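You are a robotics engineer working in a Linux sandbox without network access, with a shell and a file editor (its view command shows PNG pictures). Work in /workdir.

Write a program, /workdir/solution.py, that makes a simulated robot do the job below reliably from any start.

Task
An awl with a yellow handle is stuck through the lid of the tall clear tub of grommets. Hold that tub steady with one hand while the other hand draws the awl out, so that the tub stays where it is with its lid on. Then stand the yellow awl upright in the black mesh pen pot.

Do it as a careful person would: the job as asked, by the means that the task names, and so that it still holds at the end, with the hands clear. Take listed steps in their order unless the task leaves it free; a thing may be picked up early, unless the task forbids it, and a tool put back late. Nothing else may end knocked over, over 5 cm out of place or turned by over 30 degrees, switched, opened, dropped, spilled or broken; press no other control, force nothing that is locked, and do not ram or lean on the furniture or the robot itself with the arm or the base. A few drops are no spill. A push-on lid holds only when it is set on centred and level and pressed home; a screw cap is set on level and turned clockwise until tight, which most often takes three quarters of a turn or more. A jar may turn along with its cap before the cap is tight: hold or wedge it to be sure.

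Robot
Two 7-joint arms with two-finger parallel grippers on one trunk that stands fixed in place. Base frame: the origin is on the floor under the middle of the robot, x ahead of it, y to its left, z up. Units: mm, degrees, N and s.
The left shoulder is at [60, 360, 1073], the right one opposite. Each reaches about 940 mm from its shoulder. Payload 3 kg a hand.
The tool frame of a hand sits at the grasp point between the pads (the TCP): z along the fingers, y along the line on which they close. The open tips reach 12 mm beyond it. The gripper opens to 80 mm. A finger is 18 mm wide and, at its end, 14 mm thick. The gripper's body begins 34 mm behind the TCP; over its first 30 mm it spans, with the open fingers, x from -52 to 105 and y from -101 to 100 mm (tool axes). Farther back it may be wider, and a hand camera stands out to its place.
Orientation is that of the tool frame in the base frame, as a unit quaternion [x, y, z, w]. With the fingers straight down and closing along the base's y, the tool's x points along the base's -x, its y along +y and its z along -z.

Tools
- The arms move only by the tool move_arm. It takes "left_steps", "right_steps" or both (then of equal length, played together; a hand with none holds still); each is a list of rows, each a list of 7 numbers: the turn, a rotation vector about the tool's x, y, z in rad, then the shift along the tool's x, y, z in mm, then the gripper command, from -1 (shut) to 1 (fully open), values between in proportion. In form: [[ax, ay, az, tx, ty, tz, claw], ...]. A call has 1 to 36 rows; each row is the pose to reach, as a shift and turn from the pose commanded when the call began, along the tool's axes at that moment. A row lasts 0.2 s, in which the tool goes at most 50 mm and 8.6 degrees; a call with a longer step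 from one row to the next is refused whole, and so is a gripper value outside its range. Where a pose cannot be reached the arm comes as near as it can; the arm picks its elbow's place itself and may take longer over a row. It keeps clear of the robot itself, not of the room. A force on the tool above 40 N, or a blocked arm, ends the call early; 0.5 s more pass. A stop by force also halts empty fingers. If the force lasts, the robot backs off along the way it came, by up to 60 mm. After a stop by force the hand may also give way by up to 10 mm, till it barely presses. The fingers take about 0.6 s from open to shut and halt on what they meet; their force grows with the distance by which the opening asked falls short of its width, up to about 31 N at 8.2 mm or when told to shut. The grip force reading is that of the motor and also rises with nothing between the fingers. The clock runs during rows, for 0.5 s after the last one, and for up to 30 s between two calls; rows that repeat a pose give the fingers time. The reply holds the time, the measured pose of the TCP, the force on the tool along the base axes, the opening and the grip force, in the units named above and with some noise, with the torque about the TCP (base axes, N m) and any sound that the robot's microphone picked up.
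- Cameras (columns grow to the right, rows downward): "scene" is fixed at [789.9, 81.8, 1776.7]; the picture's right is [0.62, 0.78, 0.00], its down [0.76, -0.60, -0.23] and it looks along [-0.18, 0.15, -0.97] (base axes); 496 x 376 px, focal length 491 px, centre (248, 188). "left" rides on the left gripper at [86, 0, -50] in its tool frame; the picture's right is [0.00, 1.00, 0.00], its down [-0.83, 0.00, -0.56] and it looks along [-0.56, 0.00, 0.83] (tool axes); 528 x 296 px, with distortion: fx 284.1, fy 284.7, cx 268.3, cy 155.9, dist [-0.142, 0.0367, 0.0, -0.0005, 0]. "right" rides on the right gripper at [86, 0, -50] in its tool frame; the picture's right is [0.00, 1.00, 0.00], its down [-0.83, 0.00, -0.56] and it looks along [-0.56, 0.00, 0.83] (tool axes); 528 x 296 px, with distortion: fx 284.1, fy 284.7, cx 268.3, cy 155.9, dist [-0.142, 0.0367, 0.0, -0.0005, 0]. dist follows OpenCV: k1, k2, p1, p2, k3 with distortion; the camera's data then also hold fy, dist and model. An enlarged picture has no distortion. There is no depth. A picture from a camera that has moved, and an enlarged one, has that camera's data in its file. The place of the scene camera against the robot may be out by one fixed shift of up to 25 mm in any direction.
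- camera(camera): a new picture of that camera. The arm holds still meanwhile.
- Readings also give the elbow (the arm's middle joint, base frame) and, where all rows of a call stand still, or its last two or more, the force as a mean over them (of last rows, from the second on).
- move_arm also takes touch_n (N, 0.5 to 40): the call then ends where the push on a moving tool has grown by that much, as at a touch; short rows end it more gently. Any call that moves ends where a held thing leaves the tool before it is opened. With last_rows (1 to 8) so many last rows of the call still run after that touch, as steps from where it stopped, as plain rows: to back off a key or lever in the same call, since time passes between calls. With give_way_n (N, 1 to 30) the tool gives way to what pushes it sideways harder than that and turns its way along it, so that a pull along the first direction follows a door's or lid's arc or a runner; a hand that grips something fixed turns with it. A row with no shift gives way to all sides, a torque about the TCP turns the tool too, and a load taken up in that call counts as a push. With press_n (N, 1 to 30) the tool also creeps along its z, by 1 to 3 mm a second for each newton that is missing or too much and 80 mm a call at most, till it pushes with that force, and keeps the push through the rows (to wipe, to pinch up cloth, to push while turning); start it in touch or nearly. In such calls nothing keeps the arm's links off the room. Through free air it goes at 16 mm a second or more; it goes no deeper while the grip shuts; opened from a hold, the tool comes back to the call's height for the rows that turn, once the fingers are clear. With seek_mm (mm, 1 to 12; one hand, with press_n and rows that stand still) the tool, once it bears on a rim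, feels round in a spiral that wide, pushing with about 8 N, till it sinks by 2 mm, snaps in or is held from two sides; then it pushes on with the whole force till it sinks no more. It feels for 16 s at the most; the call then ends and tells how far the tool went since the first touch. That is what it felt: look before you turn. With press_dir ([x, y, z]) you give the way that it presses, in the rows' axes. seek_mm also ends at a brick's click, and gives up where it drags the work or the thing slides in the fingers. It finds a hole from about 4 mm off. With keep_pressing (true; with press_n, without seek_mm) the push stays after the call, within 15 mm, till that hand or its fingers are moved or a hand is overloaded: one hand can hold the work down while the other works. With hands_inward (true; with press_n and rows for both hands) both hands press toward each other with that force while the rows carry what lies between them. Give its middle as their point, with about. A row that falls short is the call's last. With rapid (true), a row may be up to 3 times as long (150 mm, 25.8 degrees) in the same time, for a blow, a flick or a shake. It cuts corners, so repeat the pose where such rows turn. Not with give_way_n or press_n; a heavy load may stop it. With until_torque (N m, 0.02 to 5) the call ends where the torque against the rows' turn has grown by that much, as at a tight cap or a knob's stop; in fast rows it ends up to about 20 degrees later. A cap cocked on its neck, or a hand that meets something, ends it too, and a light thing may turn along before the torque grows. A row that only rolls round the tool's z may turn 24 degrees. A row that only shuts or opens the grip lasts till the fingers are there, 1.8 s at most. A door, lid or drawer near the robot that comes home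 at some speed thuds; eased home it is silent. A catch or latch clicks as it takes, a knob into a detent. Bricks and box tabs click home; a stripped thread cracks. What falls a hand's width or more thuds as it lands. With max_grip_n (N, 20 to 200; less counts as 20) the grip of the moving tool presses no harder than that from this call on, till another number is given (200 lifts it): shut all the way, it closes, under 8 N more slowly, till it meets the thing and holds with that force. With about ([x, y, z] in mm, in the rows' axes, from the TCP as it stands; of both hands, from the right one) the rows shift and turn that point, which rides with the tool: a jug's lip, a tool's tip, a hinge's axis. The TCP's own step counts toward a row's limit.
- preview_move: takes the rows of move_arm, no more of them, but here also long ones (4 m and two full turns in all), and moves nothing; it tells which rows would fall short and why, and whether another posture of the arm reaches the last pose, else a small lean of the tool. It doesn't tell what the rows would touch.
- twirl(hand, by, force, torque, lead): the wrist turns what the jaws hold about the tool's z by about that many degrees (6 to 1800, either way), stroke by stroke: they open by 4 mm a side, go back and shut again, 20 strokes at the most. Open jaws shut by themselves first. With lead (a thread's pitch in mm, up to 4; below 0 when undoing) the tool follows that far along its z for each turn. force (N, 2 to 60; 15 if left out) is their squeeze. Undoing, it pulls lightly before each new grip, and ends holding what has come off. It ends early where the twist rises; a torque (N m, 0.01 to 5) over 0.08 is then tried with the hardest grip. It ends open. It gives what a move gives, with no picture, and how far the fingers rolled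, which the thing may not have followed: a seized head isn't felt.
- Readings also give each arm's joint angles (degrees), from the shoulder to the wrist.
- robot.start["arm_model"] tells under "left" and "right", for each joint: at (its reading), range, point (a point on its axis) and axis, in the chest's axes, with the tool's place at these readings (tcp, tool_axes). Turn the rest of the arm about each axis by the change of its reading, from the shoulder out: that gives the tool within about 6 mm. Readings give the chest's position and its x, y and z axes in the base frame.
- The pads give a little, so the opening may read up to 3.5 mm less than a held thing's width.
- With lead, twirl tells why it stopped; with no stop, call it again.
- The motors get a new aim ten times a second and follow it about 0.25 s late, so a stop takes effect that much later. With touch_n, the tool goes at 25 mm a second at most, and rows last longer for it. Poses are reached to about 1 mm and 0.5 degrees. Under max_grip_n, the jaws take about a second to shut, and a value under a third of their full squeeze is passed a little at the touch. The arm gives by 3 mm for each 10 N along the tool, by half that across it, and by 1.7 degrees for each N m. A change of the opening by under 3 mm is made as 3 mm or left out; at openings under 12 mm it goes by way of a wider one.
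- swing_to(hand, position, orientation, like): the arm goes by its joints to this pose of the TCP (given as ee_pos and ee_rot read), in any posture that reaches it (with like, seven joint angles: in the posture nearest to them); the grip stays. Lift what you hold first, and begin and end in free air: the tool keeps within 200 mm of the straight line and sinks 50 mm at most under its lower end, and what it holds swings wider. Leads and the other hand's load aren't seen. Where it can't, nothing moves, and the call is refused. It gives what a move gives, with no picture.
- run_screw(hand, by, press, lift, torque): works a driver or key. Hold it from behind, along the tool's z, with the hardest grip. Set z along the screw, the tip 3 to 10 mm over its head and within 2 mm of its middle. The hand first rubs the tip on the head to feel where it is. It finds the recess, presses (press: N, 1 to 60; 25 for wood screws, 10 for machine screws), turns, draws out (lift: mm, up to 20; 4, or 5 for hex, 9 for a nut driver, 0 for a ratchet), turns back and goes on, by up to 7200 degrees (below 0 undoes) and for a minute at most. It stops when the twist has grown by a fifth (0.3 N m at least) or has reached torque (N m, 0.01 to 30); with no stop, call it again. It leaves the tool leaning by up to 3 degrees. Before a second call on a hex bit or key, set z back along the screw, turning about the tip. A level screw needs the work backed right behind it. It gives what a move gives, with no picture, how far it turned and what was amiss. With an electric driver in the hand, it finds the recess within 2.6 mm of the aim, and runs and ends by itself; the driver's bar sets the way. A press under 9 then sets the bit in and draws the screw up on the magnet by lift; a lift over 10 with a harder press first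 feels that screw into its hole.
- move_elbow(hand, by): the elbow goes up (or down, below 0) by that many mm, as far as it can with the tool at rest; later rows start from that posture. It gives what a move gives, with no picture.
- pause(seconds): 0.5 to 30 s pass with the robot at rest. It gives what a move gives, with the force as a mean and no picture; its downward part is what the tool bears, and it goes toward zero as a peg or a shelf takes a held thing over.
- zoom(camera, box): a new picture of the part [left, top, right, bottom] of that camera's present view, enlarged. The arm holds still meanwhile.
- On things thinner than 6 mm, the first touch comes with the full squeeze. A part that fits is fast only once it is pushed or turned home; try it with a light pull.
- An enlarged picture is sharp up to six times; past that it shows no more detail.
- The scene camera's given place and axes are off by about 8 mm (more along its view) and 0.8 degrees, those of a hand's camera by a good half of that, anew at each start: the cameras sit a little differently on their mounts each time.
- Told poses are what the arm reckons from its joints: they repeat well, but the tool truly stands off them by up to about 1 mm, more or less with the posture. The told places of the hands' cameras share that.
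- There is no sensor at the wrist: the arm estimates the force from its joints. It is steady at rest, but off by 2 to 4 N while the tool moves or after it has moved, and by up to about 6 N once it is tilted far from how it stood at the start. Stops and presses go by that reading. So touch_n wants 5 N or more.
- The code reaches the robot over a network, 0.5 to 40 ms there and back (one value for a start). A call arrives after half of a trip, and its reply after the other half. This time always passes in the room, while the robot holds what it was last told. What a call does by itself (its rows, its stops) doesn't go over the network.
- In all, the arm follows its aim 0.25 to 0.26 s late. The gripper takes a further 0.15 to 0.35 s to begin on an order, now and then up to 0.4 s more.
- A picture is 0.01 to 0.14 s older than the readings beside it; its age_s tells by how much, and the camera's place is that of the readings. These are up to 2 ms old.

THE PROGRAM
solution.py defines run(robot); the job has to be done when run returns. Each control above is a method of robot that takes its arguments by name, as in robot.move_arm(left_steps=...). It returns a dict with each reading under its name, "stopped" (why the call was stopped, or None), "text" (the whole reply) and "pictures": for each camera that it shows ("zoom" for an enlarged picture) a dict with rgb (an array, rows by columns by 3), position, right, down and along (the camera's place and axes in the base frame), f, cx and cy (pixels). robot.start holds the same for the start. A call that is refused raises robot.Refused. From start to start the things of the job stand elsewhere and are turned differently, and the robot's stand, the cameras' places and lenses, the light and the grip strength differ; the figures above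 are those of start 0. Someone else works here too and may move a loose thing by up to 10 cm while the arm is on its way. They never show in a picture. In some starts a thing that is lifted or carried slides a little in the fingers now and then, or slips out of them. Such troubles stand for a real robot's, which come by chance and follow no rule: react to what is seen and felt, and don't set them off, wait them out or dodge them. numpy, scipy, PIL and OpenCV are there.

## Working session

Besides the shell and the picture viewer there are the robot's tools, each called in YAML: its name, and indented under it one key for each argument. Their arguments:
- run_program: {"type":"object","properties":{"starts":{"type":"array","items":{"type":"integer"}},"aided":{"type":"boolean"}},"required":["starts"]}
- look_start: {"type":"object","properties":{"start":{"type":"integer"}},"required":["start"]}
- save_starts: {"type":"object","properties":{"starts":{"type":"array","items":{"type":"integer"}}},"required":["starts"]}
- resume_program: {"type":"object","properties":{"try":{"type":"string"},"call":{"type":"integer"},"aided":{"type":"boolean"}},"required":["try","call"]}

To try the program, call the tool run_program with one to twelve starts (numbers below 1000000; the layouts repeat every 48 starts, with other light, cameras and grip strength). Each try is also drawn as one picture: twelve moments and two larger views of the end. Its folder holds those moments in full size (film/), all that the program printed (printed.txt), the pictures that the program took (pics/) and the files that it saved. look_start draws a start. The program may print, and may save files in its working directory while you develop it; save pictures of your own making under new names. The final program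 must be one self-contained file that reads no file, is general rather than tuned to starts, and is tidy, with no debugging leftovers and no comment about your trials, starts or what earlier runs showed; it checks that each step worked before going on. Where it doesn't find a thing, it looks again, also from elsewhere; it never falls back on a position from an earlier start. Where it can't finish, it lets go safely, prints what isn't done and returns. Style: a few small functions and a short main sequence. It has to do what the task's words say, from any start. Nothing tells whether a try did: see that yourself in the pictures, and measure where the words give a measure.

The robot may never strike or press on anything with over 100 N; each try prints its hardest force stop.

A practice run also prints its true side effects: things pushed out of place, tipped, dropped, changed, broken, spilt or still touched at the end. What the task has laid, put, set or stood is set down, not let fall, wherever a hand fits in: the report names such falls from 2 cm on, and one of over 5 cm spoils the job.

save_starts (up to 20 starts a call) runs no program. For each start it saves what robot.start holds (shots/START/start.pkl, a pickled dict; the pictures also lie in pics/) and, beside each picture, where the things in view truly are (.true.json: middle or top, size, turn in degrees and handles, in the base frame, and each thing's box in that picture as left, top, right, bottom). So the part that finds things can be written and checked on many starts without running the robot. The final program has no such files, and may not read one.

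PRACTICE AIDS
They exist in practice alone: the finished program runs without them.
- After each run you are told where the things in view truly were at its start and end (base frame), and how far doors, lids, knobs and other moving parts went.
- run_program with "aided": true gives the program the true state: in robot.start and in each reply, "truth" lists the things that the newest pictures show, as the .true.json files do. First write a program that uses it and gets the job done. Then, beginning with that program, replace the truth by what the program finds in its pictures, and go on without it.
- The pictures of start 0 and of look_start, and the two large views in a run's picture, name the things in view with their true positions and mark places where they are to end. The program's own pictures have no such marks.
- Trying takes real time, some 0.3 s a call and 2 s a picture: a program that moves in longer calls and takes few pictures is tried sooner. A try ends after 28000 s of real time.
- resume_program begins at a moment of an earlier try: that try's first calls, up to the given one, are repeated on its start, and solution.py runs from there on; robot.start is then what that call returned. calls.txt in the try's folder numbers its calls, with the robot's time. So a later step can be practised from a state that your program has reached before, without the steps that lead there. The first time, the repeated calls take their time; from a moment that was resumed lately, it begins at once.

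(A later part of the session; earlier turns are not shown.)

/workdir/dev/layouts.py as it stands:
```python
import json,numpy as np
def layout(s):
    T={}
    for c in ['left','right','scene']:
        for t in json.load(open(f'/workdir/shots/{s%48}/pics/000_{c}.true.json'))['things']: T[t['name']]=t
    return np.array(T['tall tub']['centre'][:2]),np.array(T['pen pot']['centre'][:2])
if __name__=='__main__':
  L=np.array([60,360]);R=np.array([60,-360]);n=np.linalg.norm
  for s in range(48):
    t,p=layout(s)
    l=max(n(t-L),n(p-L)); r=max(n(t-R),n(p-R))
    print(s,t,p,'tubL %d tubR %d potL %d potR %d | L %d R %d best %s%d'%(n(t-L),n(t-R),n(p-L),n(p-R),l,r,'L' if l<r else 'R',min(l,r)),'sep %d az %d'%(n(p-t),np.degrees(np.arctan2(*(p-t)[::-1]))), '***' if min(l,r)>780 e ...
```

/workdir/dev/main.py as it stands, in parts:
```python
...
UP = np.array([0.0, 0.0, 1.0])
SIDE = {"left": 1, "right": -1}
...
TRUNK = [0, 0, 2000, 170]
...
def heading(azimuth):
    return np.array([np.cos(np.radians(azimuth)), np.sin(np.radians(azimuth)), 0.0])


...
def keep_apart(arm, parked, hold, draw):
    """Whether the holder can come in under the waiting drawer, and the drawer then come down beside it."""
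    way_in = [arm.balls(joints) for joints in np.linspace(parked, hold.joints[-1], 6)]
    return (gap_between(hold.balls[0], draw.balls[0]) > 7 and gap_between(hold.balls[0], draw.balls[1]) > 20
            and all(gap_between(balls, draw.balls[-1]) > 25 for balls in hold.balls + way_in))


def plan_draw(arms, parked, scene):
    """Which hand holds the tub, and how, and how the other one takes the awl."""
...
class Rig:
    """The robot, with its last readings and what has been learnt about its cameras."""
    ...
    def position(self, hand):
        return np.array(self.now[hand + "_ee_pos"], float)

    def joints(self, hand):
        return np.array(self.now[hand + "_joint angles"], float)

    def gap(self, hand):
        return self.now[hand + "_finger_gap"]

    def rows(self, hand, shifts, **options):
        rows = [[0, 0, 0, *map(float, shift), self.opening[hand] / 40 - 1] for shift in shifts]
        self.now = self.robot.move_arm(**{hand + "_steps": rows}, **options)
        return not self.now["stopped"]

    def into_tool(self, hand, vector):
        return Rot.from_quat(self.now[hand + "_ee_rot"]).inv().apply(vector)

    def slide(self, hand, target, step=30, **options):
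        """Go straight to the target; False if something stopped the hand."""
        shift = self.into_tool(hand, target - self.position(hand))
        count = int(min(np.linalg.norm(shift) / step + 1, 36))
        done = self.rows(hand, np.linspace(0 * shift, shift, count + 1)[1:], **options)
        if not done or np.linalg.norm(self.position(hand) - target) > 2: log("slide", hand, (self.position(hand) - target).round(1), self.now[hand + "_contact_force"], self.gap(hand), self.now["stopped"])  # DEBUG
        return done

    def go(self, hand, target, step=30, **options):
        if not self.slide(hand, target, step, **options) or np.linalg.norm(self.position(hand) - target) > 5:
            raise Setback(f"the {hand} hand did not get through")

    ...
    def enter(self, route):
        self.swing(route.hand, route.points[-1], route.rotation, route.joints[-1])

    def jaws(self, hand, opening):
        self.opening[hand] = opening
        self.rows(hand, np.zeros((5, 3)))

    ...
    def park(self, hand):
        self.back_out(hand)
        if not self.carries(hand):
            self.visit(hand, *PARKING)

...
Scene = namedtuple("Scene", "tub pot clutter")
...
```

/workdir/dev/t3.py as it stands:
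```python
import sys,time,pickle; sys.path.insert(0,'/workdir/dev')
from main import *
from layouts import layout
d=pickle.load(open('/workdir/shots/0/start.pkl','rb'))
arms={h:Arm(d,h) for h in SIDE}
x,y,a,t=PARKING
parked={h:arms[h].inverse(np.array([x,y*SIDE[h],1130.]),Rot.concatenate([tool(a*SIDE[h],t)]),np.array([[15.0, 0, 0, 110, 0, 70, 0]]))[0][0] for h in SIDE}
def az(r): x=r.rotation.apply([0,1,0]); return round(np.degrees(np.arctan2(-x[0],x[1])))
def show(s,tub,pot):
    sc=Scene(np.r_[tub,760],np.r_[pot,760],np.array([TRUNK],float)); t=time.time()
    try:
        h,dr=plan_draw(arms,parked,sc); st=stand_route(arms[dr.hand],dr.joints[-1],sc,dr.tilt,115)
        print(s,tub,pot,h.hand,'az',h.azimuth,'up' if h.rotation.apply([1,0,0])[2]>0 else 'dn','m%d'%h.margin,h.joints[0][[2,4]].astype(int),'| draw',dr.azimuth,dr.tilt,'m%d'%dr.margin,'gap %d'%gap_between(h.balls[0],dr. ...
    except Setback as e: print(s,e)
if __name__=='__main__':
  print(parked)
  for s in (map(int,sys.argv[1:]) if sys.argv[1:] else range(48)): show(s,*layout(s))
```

View /workdir/start0/pics/000_scene.png

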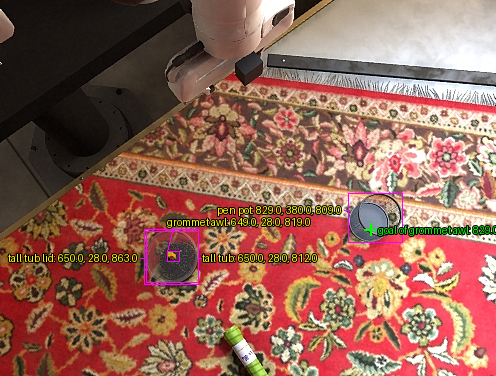

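```bash
cd /workdir && nproc && (for i in 0 1 2 3; do OMP_NUM_THREADS=1 python3 dev/t3.py $(seq $((i*12)) $((i*12+11))) > /tmp/t3_$i.txt 2>&1 & done; wait; cat /tmp/t3_?.txt | grep -v '^{'); cat shots/0/pics/000_left.true.json | head -80
```

```text
2
       -11.98714076,  72.37469768,  10.93256536]), 'right': array([ -7.93865286, -34.92520302, -20.22810903, 141.2306982 ,
       -11.98806029,  72.36888165,  10.93729454])}
0 [650.  28.] [829. 380.] right az 80 dn m56 [-16 111] | draw 240 0 m75 gap 7 | stand 240 -11 m75 t14.8
1 [ 694. -200.] [570.  78.] left az -20 up m48 [   6 -137] | draw 150 0 m67 gap 8 | stand 195 -11 m64 t16.4
2 [ 650. -386.] [ 481. -137.] left az -75 up m22 [-11 115] | draw 105 0 m67 gap 8 | stand 135 11 m30 t11.0
3 [ 497. -100.] [652. 155.] right az 80 up m6 [  0 101] | draw 240 0 m61 gap 7 | stand 270 -11 m83 t16.5
4 [600.  31.] [577. 228.] right az 80 up m37 [  1 108] | draw 240 0 m75 gap 7 | stand 270 -11 m52 t17.0
5 [600. -35.] [451.  42.] right az 80 up m37 [  0 103] | draw 240 0 m60 gap 7 | stand 255 -11 m39 t17.7
6 [ 650. -263.] [ 486. -176.] left az -75 up m39 [  5 117] | draw 90 0 m70 gap 7 | stand 90 -11 m29 t16.1
7 [ 667. -200.] [777.  66.] left az -75 up m64 [ -6 123] | draw 105 0 m75 gap 8 | stand 180 -11 m45 t16.5
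8 [ 700. -110.] [629. 297.] right az 80 up m75 [-10  96] | draw 285 15 m75 gap 8 | stand 285 4 m61 t15.0
9 [ 700. -324.] [646. -60.] left az -30 up m40 [   8 -128] | draw 135 0 m68 gap 7 | stand 180 -11 m65 t10.9
10 [ 600. -264.] [ 673. -139.] left az -70 up m32 [ -5 140] | draw 90 0 m48 gap 7 | stand 90 11 m43 t15.2
11 [ 596. -200.] [715. -58.] left az -80 up m46 [ 30 112] | draw 105 0 m53 gap 8 | stand 150 -11 m54 t15.8
       -11.98714076,  72.37469768,  10.93256536]), 'right': array([ -7.93865286, -34.92520302, -20.22810903, 141.2306982 ,
       -11.98806029,  72.36888165,  10.93729454])}
12 [ 700. -215.] [525. 228.] left az -80 up m81 [ -8 113] | draw 105 0 m75 gap 8 | stand 120 11 m56 t13.8
13 [700.  27.] [831. 226.] right az 80 dn m72 [-17 108] | draw 240 0 m74 gap 7 | stand 240 -11 m57 t14.9
14 [ 600. -215.] [522.   6.] right az 80 dn m49 [-19  90] | draw 255 15 m66 gap 11 | stand 225 4 m62 t16.1
15 [ 544. -200.] [575. -55.] right az 80 dn m27 [-19  90] | draw 240 0 m62 gap 7 | stand 255 -11 m46 t17.0
16 [ 600. -224.] [620.  29.] left az -65 up m32 [ 28 144] | draw 120 0 m52 gap 8 | stand 165 -11 m68 t16.7
17 [600.   3.] [563. 335.] right az 80 dn m36 [51 86] | draw 240 0 m76 gap 7 | stand 285 -11 m42 t16.9
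18 [650.  10.] [673. 199.] right az 80 dn m56 [-16 109] | draw 240 0 m75 gap 7 | stand 255 -11 m67 t19.3
19 [ 549. -100.] [578. 386.] right az 80 dn m24 [36 89] | draw 240 0 m77 gap 7 | stand 315 -11 m58 t16.3
20 [ 650. -204.] [499. -46.] left az -80 up m23 [  3 111] | draw 90 0 m76 gap 8 | stand 105 -11 m59 t15.6
21 [ 650. -261.] [539. -96.] right az 80 up m65 [15 73] | draw 285 30 m48 gap 7 | stand 285 19 m54 t14.2
22 [650.  -8.] [741. 163.] right az 80 dn m56 [-16 108] | draw 240 0 m75 gap 7 | stand 255 -11 m69 t15.6
23 [ 650. -279.] [504. -93.] left az -80 up m25 [  3 110] | draw 90 0 m69 gap 8 | stand 105 11 m30 t11.9
       -11.98714076,  72.37469768,  10.93256536]), 'right': array([ -7.93865286, -34.92520302, -20.22810903, 141.2306982 ,
       -11.98806029,  72.36888165,  10.93729454])}
24 [600. -92.] [479. 222.] right az 80 dn m41 [-17 102] | draw 240 0 m76 gap 7 | stand 300 -11 m28 t16.2
25 [ 561. -100.] [573.  92.] right az 80 dn m28 [38 88] | draw 240 0 m77 gap 7 | stand 270 -11 m68 t17.1
26 [650. -76.] [659. 405.] right az 80 dn m59 [-17 102] | draw 240 0 m76 gap 7 | stand 300 -11 m83 t15.7
27 [ 609. -150.] [796. 135.] right az 80 dn m48 [-18  96] | draw 240 0 m61 gap 7 | stand 255 -11 m30 t15.4
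28 [650.  22.] [508. 255.] right az 80 dn m56 [-16 110] | draw 240 0 m75 gap 7 | stand 285 -11 m28 t17.3
29 [700. -43.] [563.  98.] right az 75 dn m64 [-16 109] | draw 270 0 m52 gap 7 | stand 315 -11 m64 t19.0
30 [650. -55.] [588. 412.] right az 80 dn m58 [-17 104] | draw 240 0 m76 gap 7 | stand 315 -11 m62 t17.6
31 [ 648. -150.] [556. 235.] left az -80 dn m45 [-15 118] | draw 90 0 m78 gap 8 | stand 105 11 m76 t15.9
32 [600. -38.] [651. 384.] right az 80 up m37 [  0 102] | draw 240 0 m76 gap 7 | stand 285 -11 m77 t15.2
33 [ 785. -150.] [775. 359.] right az 80 dn m57 [ 4 81] | draw 285 45 m38 gap 7 | stand 285 34 m59 t18.6
34 [650. -40.] [568. 152.] right az 80 dn m57 [-17 105] | draw 240 0 m76 gap 7 | stand 270 -11 m63 t15.9
35 [ 563. -100.] [460. 136.] right az 80 dn m29 [38 87] | draw 240 0 m77 gap 7 | stand 285 -11 m33 t9.1
       -11.98714076,  72.37469768,  10.93256536]), 'right': array([ -7.93865286, -34.92520302, -20.22810903, 141.2306982 ,
       -11.98806029,  72.36888165,  10.93729454])}
36 [650. -57.] [497.  35.] right az 80 dn m58 [-17 104] | draw 240 0 m65 gap 7 | stand 270 -11 m43 t16.9
37 [ 601. -100.] [620. 279.] right az 80 dn m42 [-17 101] | draw 240 0 m77 gap 7 | stand 285 -11 m71 t16.4
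38 [ 700. -128.] [693. 159.] left az -15 up m46 [   5 -139] | draw 150 0 m68 gap 7 | stand 195 -11 m60 t15.7
39 [ 681. -200.] [593. 321.] left az -80 up m77 [ -7 115] | draw 285 -15 m82 gap 9 | stand 285 -26 m20 t14.8
40 [ 600. -108.] [674. 231.] right az 80 dn m43 [-17 100] | draw 240 0 m77 gap 7 | stand 285 -11 m83 t17.0
41 [ 691. -200.] [588. 240.] left az -80 up m74 [ -7 114] | draw 105 0 m75 gap 8 | stand 180 -11 m64 t16.2
42 [600. -53.] [584. 340.] right az 80 dn m38 [-16 106] | draw 240 0 m76 gap 7 | stand 300 -11 m56 t17.7
43 [ 498. -150.] [384. 325.] left az -80 dn m12 [-14 130] | draw 90 0 m23 gap 8 | stand 105 11 m38 t16.1
44 [600.  30.] [594. 484.] right az 80 up m37 [  1 108] | draw 240 0 m75 gap 7 | stand 300 -11 m60 t15.4
45 [700. -30.] [615. 211.] right az 75 dn m63 [-16 109] | draw 270 0 m61 gap 7 | stand 315 -11 m67 t16.8
46 [ 650. -103.] [728. 411.] right az 80 dn m62 [-17 100] | draw 270 0 m60 gap 8 | stand 330 -11 m70 t15.2
47 [ 501. -200.] [526.  90.] left az -80 dn m21 [-14 133] | draw 120 15 m22 gap 9 | stand 120 26 m62 t12.2
{"time_s": 0.0, "things": [{"name": "tall tub", "centre": [650.0, 28.0, 812.0], "size": [92.0, 92.0, 104.0], "yaw": -90.0, "tilt": 0, "foot_top_z": [760.0, 864.0], "box": [36, 118, 131, 210]}, {"name": "grommet awl", "centre": [649.0, 28.0, 819.0], "size": [11.0, 12.0, 111.0], "yaw": -70.0, "tilt": 2, "foot_top_z": [764.0, 875.0], "box": [61, 143, 104, 190]}, {"name": "pen pot", "centre": [829.0, 380.0, 809.0], "size": [80.0, 80.0, 98.0], "yaw": -151.0, "tilt": 0, "foot_top_z": [760.0, 858.0], "box": [298, 207, 355, 282]}, {"name": "tall tub lid", "centre": [650.0, 28.0, 863.0], "size": [98.0, 98.0, 9.0], "yaw": -90.0, "tilt": 0, "foot_top_z": [858.0, 867.0], "box": [32, 148, 108, 212]}]}
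```

```bash
cd /workdir && cat > dev/e9.py <<'EOF'

def tubat(robot,hand):
    t=[x for x in robot.camera(camera=hand)['truth'] if x['name']=='tall tub'][0]; return np.array([*t['centre'][:2],760.]),t['tilt']
def run(robot):
    rig=Rig(robot); T={t['name']:np.array([*t['centre'][:2],760.]) for t in robot.start['truth']}
    scene=Scene(T['tall tub'],T['pen pot'],np.array([TRUNK],float))
    for hand in SIDE: rig.park(hand)
    hold,draw=plan_draw(rig.arms,{h:rig.joints(h) for h in SIDE},scene); hand=hold.hand
    rig.jaws(hand,50)
    rig.enter(draw); rig.enter(hold); rig.go(hand,hold.points[2]); rig.go(hand,hold.points[1],8)
    u=heading(hold.azimuth); v=np.cross(UP,u); print(hand,hold.azimuth,rig.joints(hand))
    cases=((3,0,44),(-3,0,44),(-3,0,38),(0,3,42),(0,-3,42),(0,0,42))
    for i,(du,dv,shut) in enumerate(cases):
        t,_=tubat(robot,draw.hand); end,near=hold.points[:2]+t-scene.tub+du*u+dv*v
        rig.go(hand,near); rig.go(hand,end+8*UP,5,touch_n=8); t1,_=tubat(robot,draw.hand)
        rig.slide(hand,end-8*UP,1.5,touch_n=6); e=rig.position(hand)-end
        down=list(rig.into_tool(hand,-UP))
        rig.rows(hand,np.zeros((5,3)),press_n=10,press_dir=down,keep_pressing=True)
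        rig.opening[hand]=shut
        rig.rows(hand,np.zeros((8,3)),press_n=10,press_dir=down,keep_pressing=True)
        t2,tilt=tubat(robot,draw.hand); F=np.array(rig.now[hand+'_contact_force']); e2=rig.position(hand)-end
        print((du,dv,shut),'touch z %.1f'%e[2],'in %.1f %.1f'%((t1-t)@u,(t1-t)@v),'shut %.1f %.1f'%((t2-t)@u,(t2-t)@v),'tilt',tilt,'gap',rig.gap(hand),rig.now[hand+'_gripper_force'],'F %.1f %.1f %.1f'%(F@u,F@v,F[2]),'z %.1f'%e2[2],rig.now['stopped'])
        if i==len(cases)-1: return
        rig.slide(hand,rig.position(hand)+10*UP,4); rig.jaws(hand,50); rig.slide(hand,near,8)
        t3,_=tubat(robot,draw.hand); print('   after %.1f %.1f'%((t3-t)@u,(t3-t)@v))
EOF
sed -i 's/gap_between(hold.balls\[0\], draw.balls\[0\]) > 7 /gap_between(hold.balls[0], draw.balls[0]) > 5 /' dev/main.py
cat dev/main.py dev/e9.py > solution.py
```

```text
(no output)
```

run_program:
  starts: [0,2]
  aided: true

```text
start 0: the program ran to its end; ended at 105 s after 75 calls; force stops 0; side effects: tub tall is still touched; tub tall/cap is still touched; picture: runs/019_start0/film.png
truly, at the start (base frame, mm): tall tub middle [650.0, 28.0, 812.0], turned -90.0 degrees; grommet awl middle [649.0, 28.0, 819.0], turned -70.0 degrees; pen pot middle [829.0, 380.0, 809.0], turned -151.0 degrees; tall tub lid middle [650.0, 28.0, 863.0], turned -90.0 degrees
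truly, at the end (base frame, mm): tall tub middle [652.0, 37.0, 812.0], turned -74.0 degrees; grommet awl middle [653.0, 37.0, 819.0], turned -53.0 degrees; pen pot middle [829.0, 380.0, 809.0], turned -151.0 degrees; tall tub lid middle [651.0, 37.0, 863.0], turned -71.0 degrees
right 80 [  31.4   36.8  -18.2  113.1  108.    69.7 -100.1]
(3, 0, 44) touch z -0.8 in 2.0 0.3 shut 3.0 0.5 tilt 0 gap 46.3 6.1 F -4.6 0.6 9.8 z -0.1 None
   after 2.8 1.5
(-3, 0, 44) touch z -0.7 in 0.0 0.0 shut 0.3 -2.0 tilt 0 gap 44.9 4.1 F -4.3 1.8 9.9 z 0.3 None
   after 0.3 -2.0
(-3, 0, 38) touch z -0.6 in 0.0 0.0 shut 1.3 -1.8 tilt 0 gap 39.3 5.3 F -3.9 1.6 10.3 z 2.4 None
   after 1.2 -0.8
(0, 3, 42) touch z -0.5 in 1.0 0.2 shut 2.0 0.3 tilt 0 gap 44.4 7.1 F -5.8 1.8 10.6 z 0.3 None
   after 2.8 1.5
(0, -3, 42) touch z -0.7 in 0.0 0.0 shut 0.3 -2.0 tilt 0 gap 44.4 6.8 F -4.4 2.7 11.2 z 0.5 None
   after 1.2 -0.8
(0, 0, 42) touch z -0.6 in 0.0 0.0 shut 1.0 0.2 tilt 0 gap 44.2 9.4 F -3.7 0.9 10.4 z 0.7 None

start 2: the program ran to its end; ended at 104 s after 75 calls; force stops 0; side effects: tub tall/cap is still touched; picture: runs/019_start2/film.png
truly, at the start (base frame, mm): tall tub middle [650.0, -386.0, 812.0], turned -90.0 degrees; grommet awl middle [648.0, -386.0, 819.0], turned -70.0 degrees; pen pot middle [481.0, -137.0, 809.0], turned 1.0 degrees; tall tub lid middle [650.0, -386.0, 863.0], turned -90.0 degrees
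truly, at the end (base frame, mm): tall tub middle [657.0, -397.0, 812.0], turned -77.0 degrees; grommet awl middle [658.0, -398.0, 819.0], turned -51.0 degrees; pen pot middle [481.0, -137.0, 809.0], turned 1.0 degrees; tall tub lid middle [657.0, -397.0, 863.0], turned -77.0 degrees; tool case lid middle [875.0, -713.0, 907.0], turned to -0.0 degrees (shut 0.0, open 105.0); black tool case middle [859.0, -726.0, 820.0], turned -51.0 degrees
truly, parts that move: tool case lid turns from 0 (shut) to 105 (open) degrees: -0 at the start, -0 to -0 on the way, -0 at the end
left -75 [ 51.5  62.7  -5.2  63.5 122.9  31.3   4.3]
(3, 0, 44) touch z -0.2 in 3.4 1.2 shut 4.6 1.9 tilt 1 gap 44.9 3.0 F -1.6 4.5 9.5 z 0.7 None
   after 5.6 1.6
(-3, 0, 44) touch z -0.5 in 0.0 0.0 shut 0.0 0.0 tilt 0 gap 45.2 3.0 F -1.4 4.0 10.3 z 0.3 None
   after 0.0 0.0
(-3, 0, 38) touch z -0.4 in 0.0 0.0 shut 1.2 0.7 tilt 1 gap 38.9 3.8 F -0.9 5.4 9.7 z 2.6 None
   after 1.2 0.7
(0, 3, 42) touch z -0.4 in 1.2 0.7 shut 2.4 1.4 tilt 0 gap 42.6 3.6 F -2.1 3.5 10.4 z 1.4 None
   after 2.7 2.4
(0, -3, 42) touch z -0.9 in 0.0 0.0 shut 0.7 -1.2 tilt 0 gap 43.6 4.3 F -2.3 4.8 10.4 z 1.0 None
   after 1.0 -0.3
(0, 0, 42) touch z -1.2 in 0.0 0.0 shut 1.9 -0.5 tilt 0 gap 42.6 3.0 F -3.1 4.9 9.8 z 1.1 None
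```

```bash
cd /workdir && ls runs/019_start2 runs/019_start2/film runs/019_start2/pics | head -80
```

```text
runs/019_start2:
calls.txt
film
film.png
log.txt
pics
printed.txt
solution.py

runs/019_start2/film:
00_0s.png
01_17s.png
02_22s.png
03_33s.png
04_46s.png
05_51s.png
06_62s.png
07_68s.png
08_81s.png
09_91s.png
10_98s.png
11_104s.png

runs/019_start2/pics:
000_left.json
000_left.png
000_right.json
000_right.png
000_scene.json
000_scene.png
011_right.json
011_right.png
014_right.json
014_right.png
019_right.json
019_right.png
024_right.json
024_right.png
025_right.json
025_right.png
029_right.json
029_right.png
034_right.json
034_right.png
038_right.json
038_right.png
039_right.json
039_right.png
043_right.json
043_right.png
048_right.json
048_right.png
053_right.json
053_right.png
054_right.json
054_right.png
058_right.json
058_right.png
063_right.json
063_right.png
067_right.json
067_right.png
068_right.json
068_right.png
072_right.json
072_right.png
077_right.json
077_right.png
082_right.json
082_right.png
083_right.json
083_right.png
087_right.json
087_right.png
092_right.json
092_right.png
```

View /workdir/runs/019_start2/film.png

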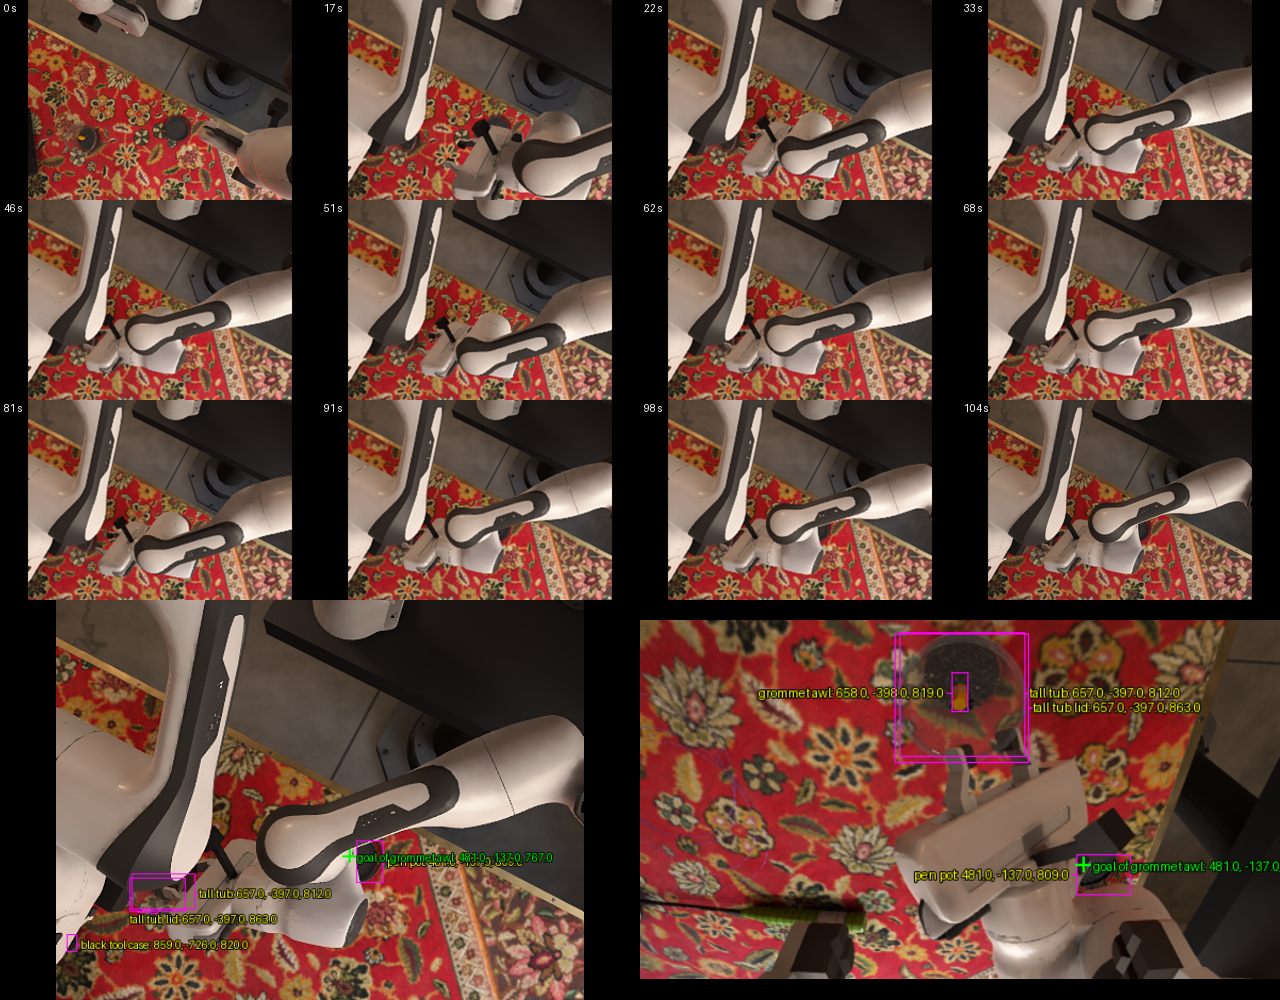

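```bash
cd /workdir && cat > dev/e9.py <<'EOF'

def tubat(robot,hand):
    t=[x for x in robot.camera(camera=hand)['truth'] if x['name']=='tall tub'][0]; return np.array([*t['centre'][:2],760.]),t['yaw']
def run(robot):
    rig=Rig(robot); T={t['name']:np.array([*t['centre'][:2],760.]) for t in robot.start['truth']}
    scene=Scene(T['tall tub'],T['pen pot'],np.array([TRUNK],float))
    for hand in SIDE: rig.park(hand)
    hold,draw=plan_draw(rig.arms,{h:rig.joints(h) for h in SIDE},scene); hand=hold.hand
    rig.jaws(hand,50)
    rig.enter(draw); rig.enter(hold); rig.go(hand,hold.points[2]); rig.go(hand,hold.points[1],8)
    u=heading(hold.azimuth); v=np.cross(UP,u); print(hand,hold.azimuth,'up' if hold.rotation.apply([1,0,0])[2]>0 else 'dn', 'low side %d'%((hold.points[0]-scene.tub)@v))
    t,y0=tubat(robot,draw.hand); end,near=hold.points[:2]+t-scene.tub
    rig.go(hand,end+8*UP,5,touch_n=8)
    rig.slide(hand,end-8*UP,1.5,touch_n=6)
    down=list(rig.into_tool(hand,-UP))
    def show(tag):
        t2,y=tubat(robot,draw.hand); F=np.array(rig.now[hand+'_contact_force']); e2=rig.position(hand)-end
        print(' ',tag,'tub %.1f %.1f yaw %d'%((t2-t)@u,(t2-t)@v,y-y0),'gap',rig.gap(hand),rig.now[hand+'_gripper_force'],'F %.1f %.1f %.1f'%(F@u,F@v,F[2]),'tcp %.1f %.1f %.1f'%(e2@u,e2@v,e2[2]))
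    for shut in (50,45,40):
        rig.opening[hand]=shut
        rig.rows(hand,np.zeros((8,3)),press_n=16,press_dir=down,keep_pressing=True); show(shut)
    rig.now=robot.pause(seconds=5); show('later')
EOF
cat dev/main.py dev/e9.py > solution.py
```

```text
(no output)
```

run_program:
  starts: [0,1,2,4,9,12]
  aided: true

```text
start 0: the program ran to its end; ended at 42 s after 18 calls; force stops 0; side effects: tub tall is still touched; tub tall/cap is still touched; picture: runs/020_start0/film.png
truly, at the start (base frame, mm): tall tub middle [650.0, 28.0, 812.0], turned -90.0 degrees; grommet awl middle [649.0, 28.0, 819.0], turned -70.0 degrees; pen pot middle [829.0, 380.0, 809.0], turned -151.0 degrees; tall tub lid middle [650.0, 28.0, 863.0], turned -90.0 degrees
truly, at the end (base frame, mm): tall tub middle [651.0, 29.0, 812.0], turned -88.0 degrees; grommet awl middle [652.0, 29.0, 819.0], turned -67.0 degrees; pen pot middle [829.0, 380.0, 809.0], turned -151.0 degrees; tall tub lid middle [650.0, 29.0, 863.0], turned -86.0 degrees
right 80 dn low side -8
  50 tub 0.0 0.0 yaw 0 gap 51.8 5.9 F -4.9 1.9 16.5 tcp -0.2 -1.1 -2.4
  45 tub 1.2 -0.8 yaw 1 gap 47.0 6.8 F -2.9 1.1 16.3 tcp 0.5 -0.0 -0.6
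  40 tub 1.2 -0.8 yaw 2 gap 42.8 9.1 F -3.8 1.7 16.8 tcp 0.4 -0.5 0.7
  later tub 1.2 -0.8 yaw 2 gap 42.6 8.7 F -3.6 1.3 16.9 tcp 0.6 -0.7 0.8

start 1: the program ran to its end; ended at 48 s after 18 calls; force stops 0; side effects: tub tall is still touched; tub tall/cap is still touched; picture: runs/020_start1/film.png
truly, at the start (base frame, mm): tall tub middle [694.0, -200.0, 812.0], turned -90.0 degrees; grommet awl middle [693.0, -200.0, 819.0], turned -70.0 degrees; pen pot middle [570.0, 78.0, 809.0], turned -112.0 degrees; tall tub lid middle [694.0, -200.0, 863.0], turned -90.0 degrees
truly, at the end (base frame, mm): tall tub middle [696.0, -203.0, 812.0], turned -93.0 degrees; grommet awl middle [695.0, -203.0, 820.0], turned -72.0 degrees; pen pot middle [570.0, 78.0, 809.0], turned -112.0 degrees; tall tub lid middle [696.0, -203.0, 863.0], turned -94.0 degrees
left -20 up low side 8
  50 tub 1.6 -1.5 yaw 0 gap 52.1 4.6 F -3.5 3.7 15.9 tcp 0.7 -0.0 -2.8
  45 tub 2.6 -1.2 yaw 0 gap 48.4 8.1 F -1.3 1.9 14.8 tcp 1.2 -1.0 -1.7
  40 tub 2.9 -2.1 yaw -2 gap 43.8 7.9 F -1.8 1.2 16.1 tcp 1.4 -0.2 -0.2
  later tub 2.9 -2.1 yaw -3 gap 43.4 6.4 F -1.7 1.1 16.1 tcp 1.5 -0.2 -0.1

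start 2: the program ran to its end; ended at 40 s after 18 calls; force stops 0; side effects: tub tall is still touched; tub tall/cap is still touched; picture: runs/020_start2/film.png
truly, at the start (base frame, mm): tall tub middle [650.0, -386.0, 812.0], turned -90.0 degrees; grommet awl middle [648.0, -386.0, 819.0], turned -70.0 degrees; pen pot middle [481.0, -137.0, 809.0], turned 1.0 degrees; tall tub lid middle [650.0, -386.0, 863.0], turned -90.0 degrees
truly, at the end (base frame, mm): tall tub middle [653.0, -389.0, 812.0], turned -87.0 degrees; grommet awl middle [654.0, -388.0, 820.0], turned -66.0 degrees; pen pot middle [481.0, -137.0, 809.0], turned 1.0 degrees; tall tub lid middle [653.0, -389.0, 863.0], turned -87.0 degrees; tool case lid middle [875.0, -713.0, 907.0], turned to -0.0 degrees (shut 0.0, open 105.0); black tool case middle [859.0, -726.0, 820.0], turned -51.0 degrees
truly, parts that move: tool case lid turns from 0 (shut) to 105 (open) degrees: -0 at the start, -0 to -0 on the way, -0 at the end
left -75 up low side -8
  50 tub 2.4 1.4 yaw -1 gap 51.2 5.4 F -4.4 3.7 16.2 tcp 1.7 1.4 -2.1
  45 tub 3.4 1.2 yaw 0 gap 46.9 6.3 F -1.4 4.6 16.6 tcp 1.6 2.1 -0.7
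  40 tub 3.7 2.1 yaw 3 gap 41.9 6.6 F -2.1 4.3 15.8 tcp 1.6 2.2 1.1
  later tub 3.7 2.1 yaw 3 gap 41.6 6.1 F -2.3 3.8 15.7 tcp 1.7 2.0 1.1

start 4: the program ran to its end; ended at 44 s after 18 calls; force stops 0; side effects: tub tall is still touched; tub tall/cap is still touched; picture: runs/020_start4/film.png
truly, at the start (base frame, mm): tall tub middle [600.0, 31.0, 812.0], turned -90.0 degrees; grommet awl middle [599.0, 31.0, 819.0], turned -70.0 degrees; pen pot middle [577.0, 228.0, 809.0], turned 32.0 degrees; tall tub lid middle [600.0, 31.0, 863.0], turned -90.0 degrees
truly, at the end (base frame, mm): tall tub middle [601.0, 32.0, 812.0], turned -88.0 degrees; grommet awl middle [602.0, 33.0, 819.0], turned -68.0 degrees; pen pot middle [577.0, 228.0, 809.0], turned 32.0 degrees; tall tub lid middle [601.0, 32.0, 863.0], turned -87.0 degrees
right 80 dn low side -8
  50 tub 0.0 0.0 yaw 0 gap 52.2 5.5 F -1.1 -1.8 15.8 tcp -0.6 -0.8 -2.7
  45 tub 0.2 -1.0 yaw 1 gap 48.0 6.7 F -0.6 -1.1 15.5 tcp -0.1 -0.6 -1.2
  40 tub 1.2 -0.8 yaw 2 gap 42.8 7.3 F -0.6 -1.5 16.1 tcp -0.3 -1.4 0.6
  later tub 1.2 -0.8 yaw 2 gap 42.4 8.1 F -0.1 -2.2 16.0 tcp -0.1 -1.6 0.6

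start 9: the program ran to its end; ended at 47 s after 18 calls; force stops 0; side effects: tub tall is still touched; tub tall/cap is still touched; picture: runs/020_start9/film.png
truly, at the start (base frame, mm): tall tub middle [700.0, -324.0, 812.0], turned -90.0 degrees; grommet awl middle [699.0, -324.0, 819.0], turned -70.0 degrees; pen pot middle [646.0, -60.0, 809.0], turned -131.0 degrees; tall tub lid middle [700.0, -324.0, 863.0], turned -90.0 degrees
truly, at the end (base frame, mm): tall tub middle [703.0, -328.0, 812.0], turned -93.0 degrees; grommet awl middle [701.0, -327.0, 820.0], turned -73.0 degrees; pen pot middle [646.0, -60.0, 809.0], turned -131.0 degrees; tall tub lid middle [702.0, -328.0, 863.0], turned -95.0 degrees; tool case lid middle [925.0, -663.0, 907.0], turned to -0.0 degrees (shut 0.0, open 105.0)
truly, parts that move: tool case lid turns from 0 (shut) to 105 (open) degrees: -0 at the start, -0 to -0 on the way, -0 at the end
left -30 up low side 9
  50 tub 1.9 -1.2 yaw 0 gap 52.2 5.0 F -2.2 3.4 16.1 tcp 1.7 -0.6 -3.3
  45 tub 2.7 -0.7 yaw 0 gap 49.0 8.7 F 1.8 0.9 16.1 tcp 2.4 -1.4 -2.2
  40 tub 3.2 -1.6 yaw -2 gap 43.6 9.9 F 0.9 0.8 16.3 tcp 2.5 -1.1 -0.2
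  later tub 4.6 -2.0 yaw -3 gap 43.6 8.8 F 1.3 0.7 16.4 tcp 2.6 -1.0 -0.1

start 12: the program ran to its end; ended at 41 s after 18 calls; force stops 0; side effects: tub tall is still touched; tub tall/cap is still touched; picture: runs/020_start12/film.png
truly, at the start (base frame, mm): tall tub middle [700.0, -215.0, 812.0], turned -90.0 degrees; grommet awl middle [699.0, -215.0, 819.0], turned -70.0 degrees; pen pot middle [525.0, 228.0, 809.0], turned -63.0 degrees; tall tub lid middle [700.0, -215.0, 863.0], turned -90.0 degrees
truly, at the end (base frame, mm): tall tub middle [703.0, -218.0, 812.0], turned -86.0 degrees; grommet awl middle [701.0, -218.0, 820.0], turned -66.0 degrees; pen pot middle [525.0, 228.0, 809.0], turned -63.0 degrees; tall tub lid middle [703.0, -218.0, 863.0], turned -86.0 degrees
left -80 up low side -9
  50 tub 1.2 0.8 yaw -1 gap 51.3 4.3 F -2.4 -1.3 15.2 tcp 0.8 1.0 -2.3
  45 tub 2.1 0.6 yaw 1 gap 47.1 7.4 F 0.2 -0.1 16.1 tcp 1.3 1.8 -0.9
  40 tub 3.5 2.4 yaw 4 gap 42.3 7.8 F 0.5 -0.3 16.0 tcp 1.5 1.5 0.6
  later tub 3.5 2.4 yaw 4 gap 42.0 8.0 F 0.6 -0.4 16.1 tcp 1.6 1.5 0.6
```

```bash
cd /workdir && ls runs/017_start10/pics | grep png | tr '\n' ' '; cat runs/017_start10/printed.txt | head -20; cat runs/017_start10/calls.txt | cut -c1-170 | sed -n 14,60p; cat dev/mos.py dev/cam.py
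```

```text
000_left.png 000_right.png 000_scene.png 002_left.png 004_right.png 007_left.png 009_right.png 011_left.png 014_right.png 024_left.png 027_left.png 032_left.png 052_left.png 056_left.png 058_right.png 061_left.png 063_right.png 065_left.png 068_right.png 074_left.png 077_right.png 079_left.png 081_right.png 084_left.png 086_right.png plan right True 45 15 51
SETBACK 105.5 the pen pot is not to be seen there None
SETBACK 127.7 the left arm was stopped stopped (left hand): the held thing left the tool; the commanded pose is now the measured one
SETBACK 147.4 the awl is not to be seen there None
14 23.7 s swing_to
15 48.2 s move_arm
16 51.7 s swing_to
17 54.2 s swing_to
18 55.9 s move_arm
19 55.9 s camera
20 61.3 s move_arm
21 61.3 s camera
22 62.8 s move_arm
23 65.7 s move_arm
24 67.6 s move_arm
25 67.7 s camera
26 70.6 s move_arm
27 78.2 s move_arm
28 83.6 s move_arm
29 84.3 s move_arm
30 86.2 s move_arm
31 90.1 s move_arm
32 90.8 s move_arm
33 92.5 s move_arm
34 94.2 s move_arm
35 95.3 s move_arm
36 97.8 s move_arm
37 100.7 s move_arm
38 103.1 s swing_to
39 105.5 s swing_to
40 105.5 s camera
41 106.3 s swing_to
42 108.5 s swing_to
43 108.5 s camera
44 110.8 s swing_to
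45 110.8 s camera
46 114.4 s swing_to
47 114.4 s camera
48 117.4 s swing_to
49 117.4 s camera
50 119.4 s swing_to
51 119.4 s camera
52 121.5 s swing_to
53 121.5 s camera
54 127.7 s swing_to
55 129.9 s swing_to
56 132.1 s swing_to
57 134.4 s swing_to
58 134.4 s camera
59 137.4 s swing_to
60 137.4 s camera
import sys,cv2,numpy as np,os
out=sys.argv[1]; cols=int(sys.argv[2]); W=int(sys.argv[3]); fs=sys.argv[4:]
ims=[cv2.imread(f) for f in fs]
H=max(int(round(i.shape[0]*W/i.shape[1])) for i in ims); H=min(H,int(W*0.8))
t=[]
for f,i in zip(fs,ims):
    k=min(W/i.shape[1],H/i.shape[0]); i=cv2.resize(i,None,fx=k,fy=k,interpolation=cv2.INTER_CUBIC if k>1 else cv2.INTER_AREA)[:H,:W]
    c=np.zeros((H,W,3),np.uint8); c[:i.shape[0],:i.shape[1]]=i
    p=f.split('/'); cv2.putText(c,(p[-3][-9:]+' ' if len(p)>2 else '')+p[-1][:-4],(4,16),0,0.5,(0,255,0),1); t.append(c)
while len(t)%cols: t.append(np.zeros((H,W,3),np.uint8))
cv2.imwrite(out,np.vstack([np.hstack(t[i:i+cols]) for i in range(0,len(t),cols)]))
import json,cv2,numpy as np
def load(p):
    d=json.load(open(p+'.json'))
    for k in('position','right','down','along'): d[k]=np.array(d[k],float)
    d['rgb']=cv2.imread(p+'.png')[...,::-1].copy(); return d
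def project(c,P):
    P=np.asarray(P,float)-c['position']; z=P@c['along']; x=P@c['right']/z; y=P@c['down']/z
    if 'dist' in c and c['dist'] is not None:
        k1,k2,p1,p2,k3=c['dist']; r=x*x+y*y; g=1+k1*r+k2*r*r+k3*r**3
        x,y=x*g+2*p1*x*y+p2*(r+2*x*x),y*g+p1*(r+2*y*y)+2*p2*x*y
    return np.stack([c['cx']+c['f']*x,c['cy']+c.get('fy',c['f'])*y],-1)
def circle(cx,cy,z,r,n=90):
    a=np.linspace(0,2*np.pi,n); return np.c_[cx+r*np.cos(a),cy+r*np.sin(a),np.full(n,z)]
```

```bash
cd /workdir && P=runs/017_start10/pics; python3 dev/mos.py /tmp/m.png 3 528 $P/002_left.png $P/004_right.png $P/007_left.png $P/009_right.png $P/011_left.png $P/014_right.png $P/074_left.png $P/077_right.png $P/079_left.png $P/081_right.png $P/084_left.png $P/086_right.png
```

```text
(no output)
```

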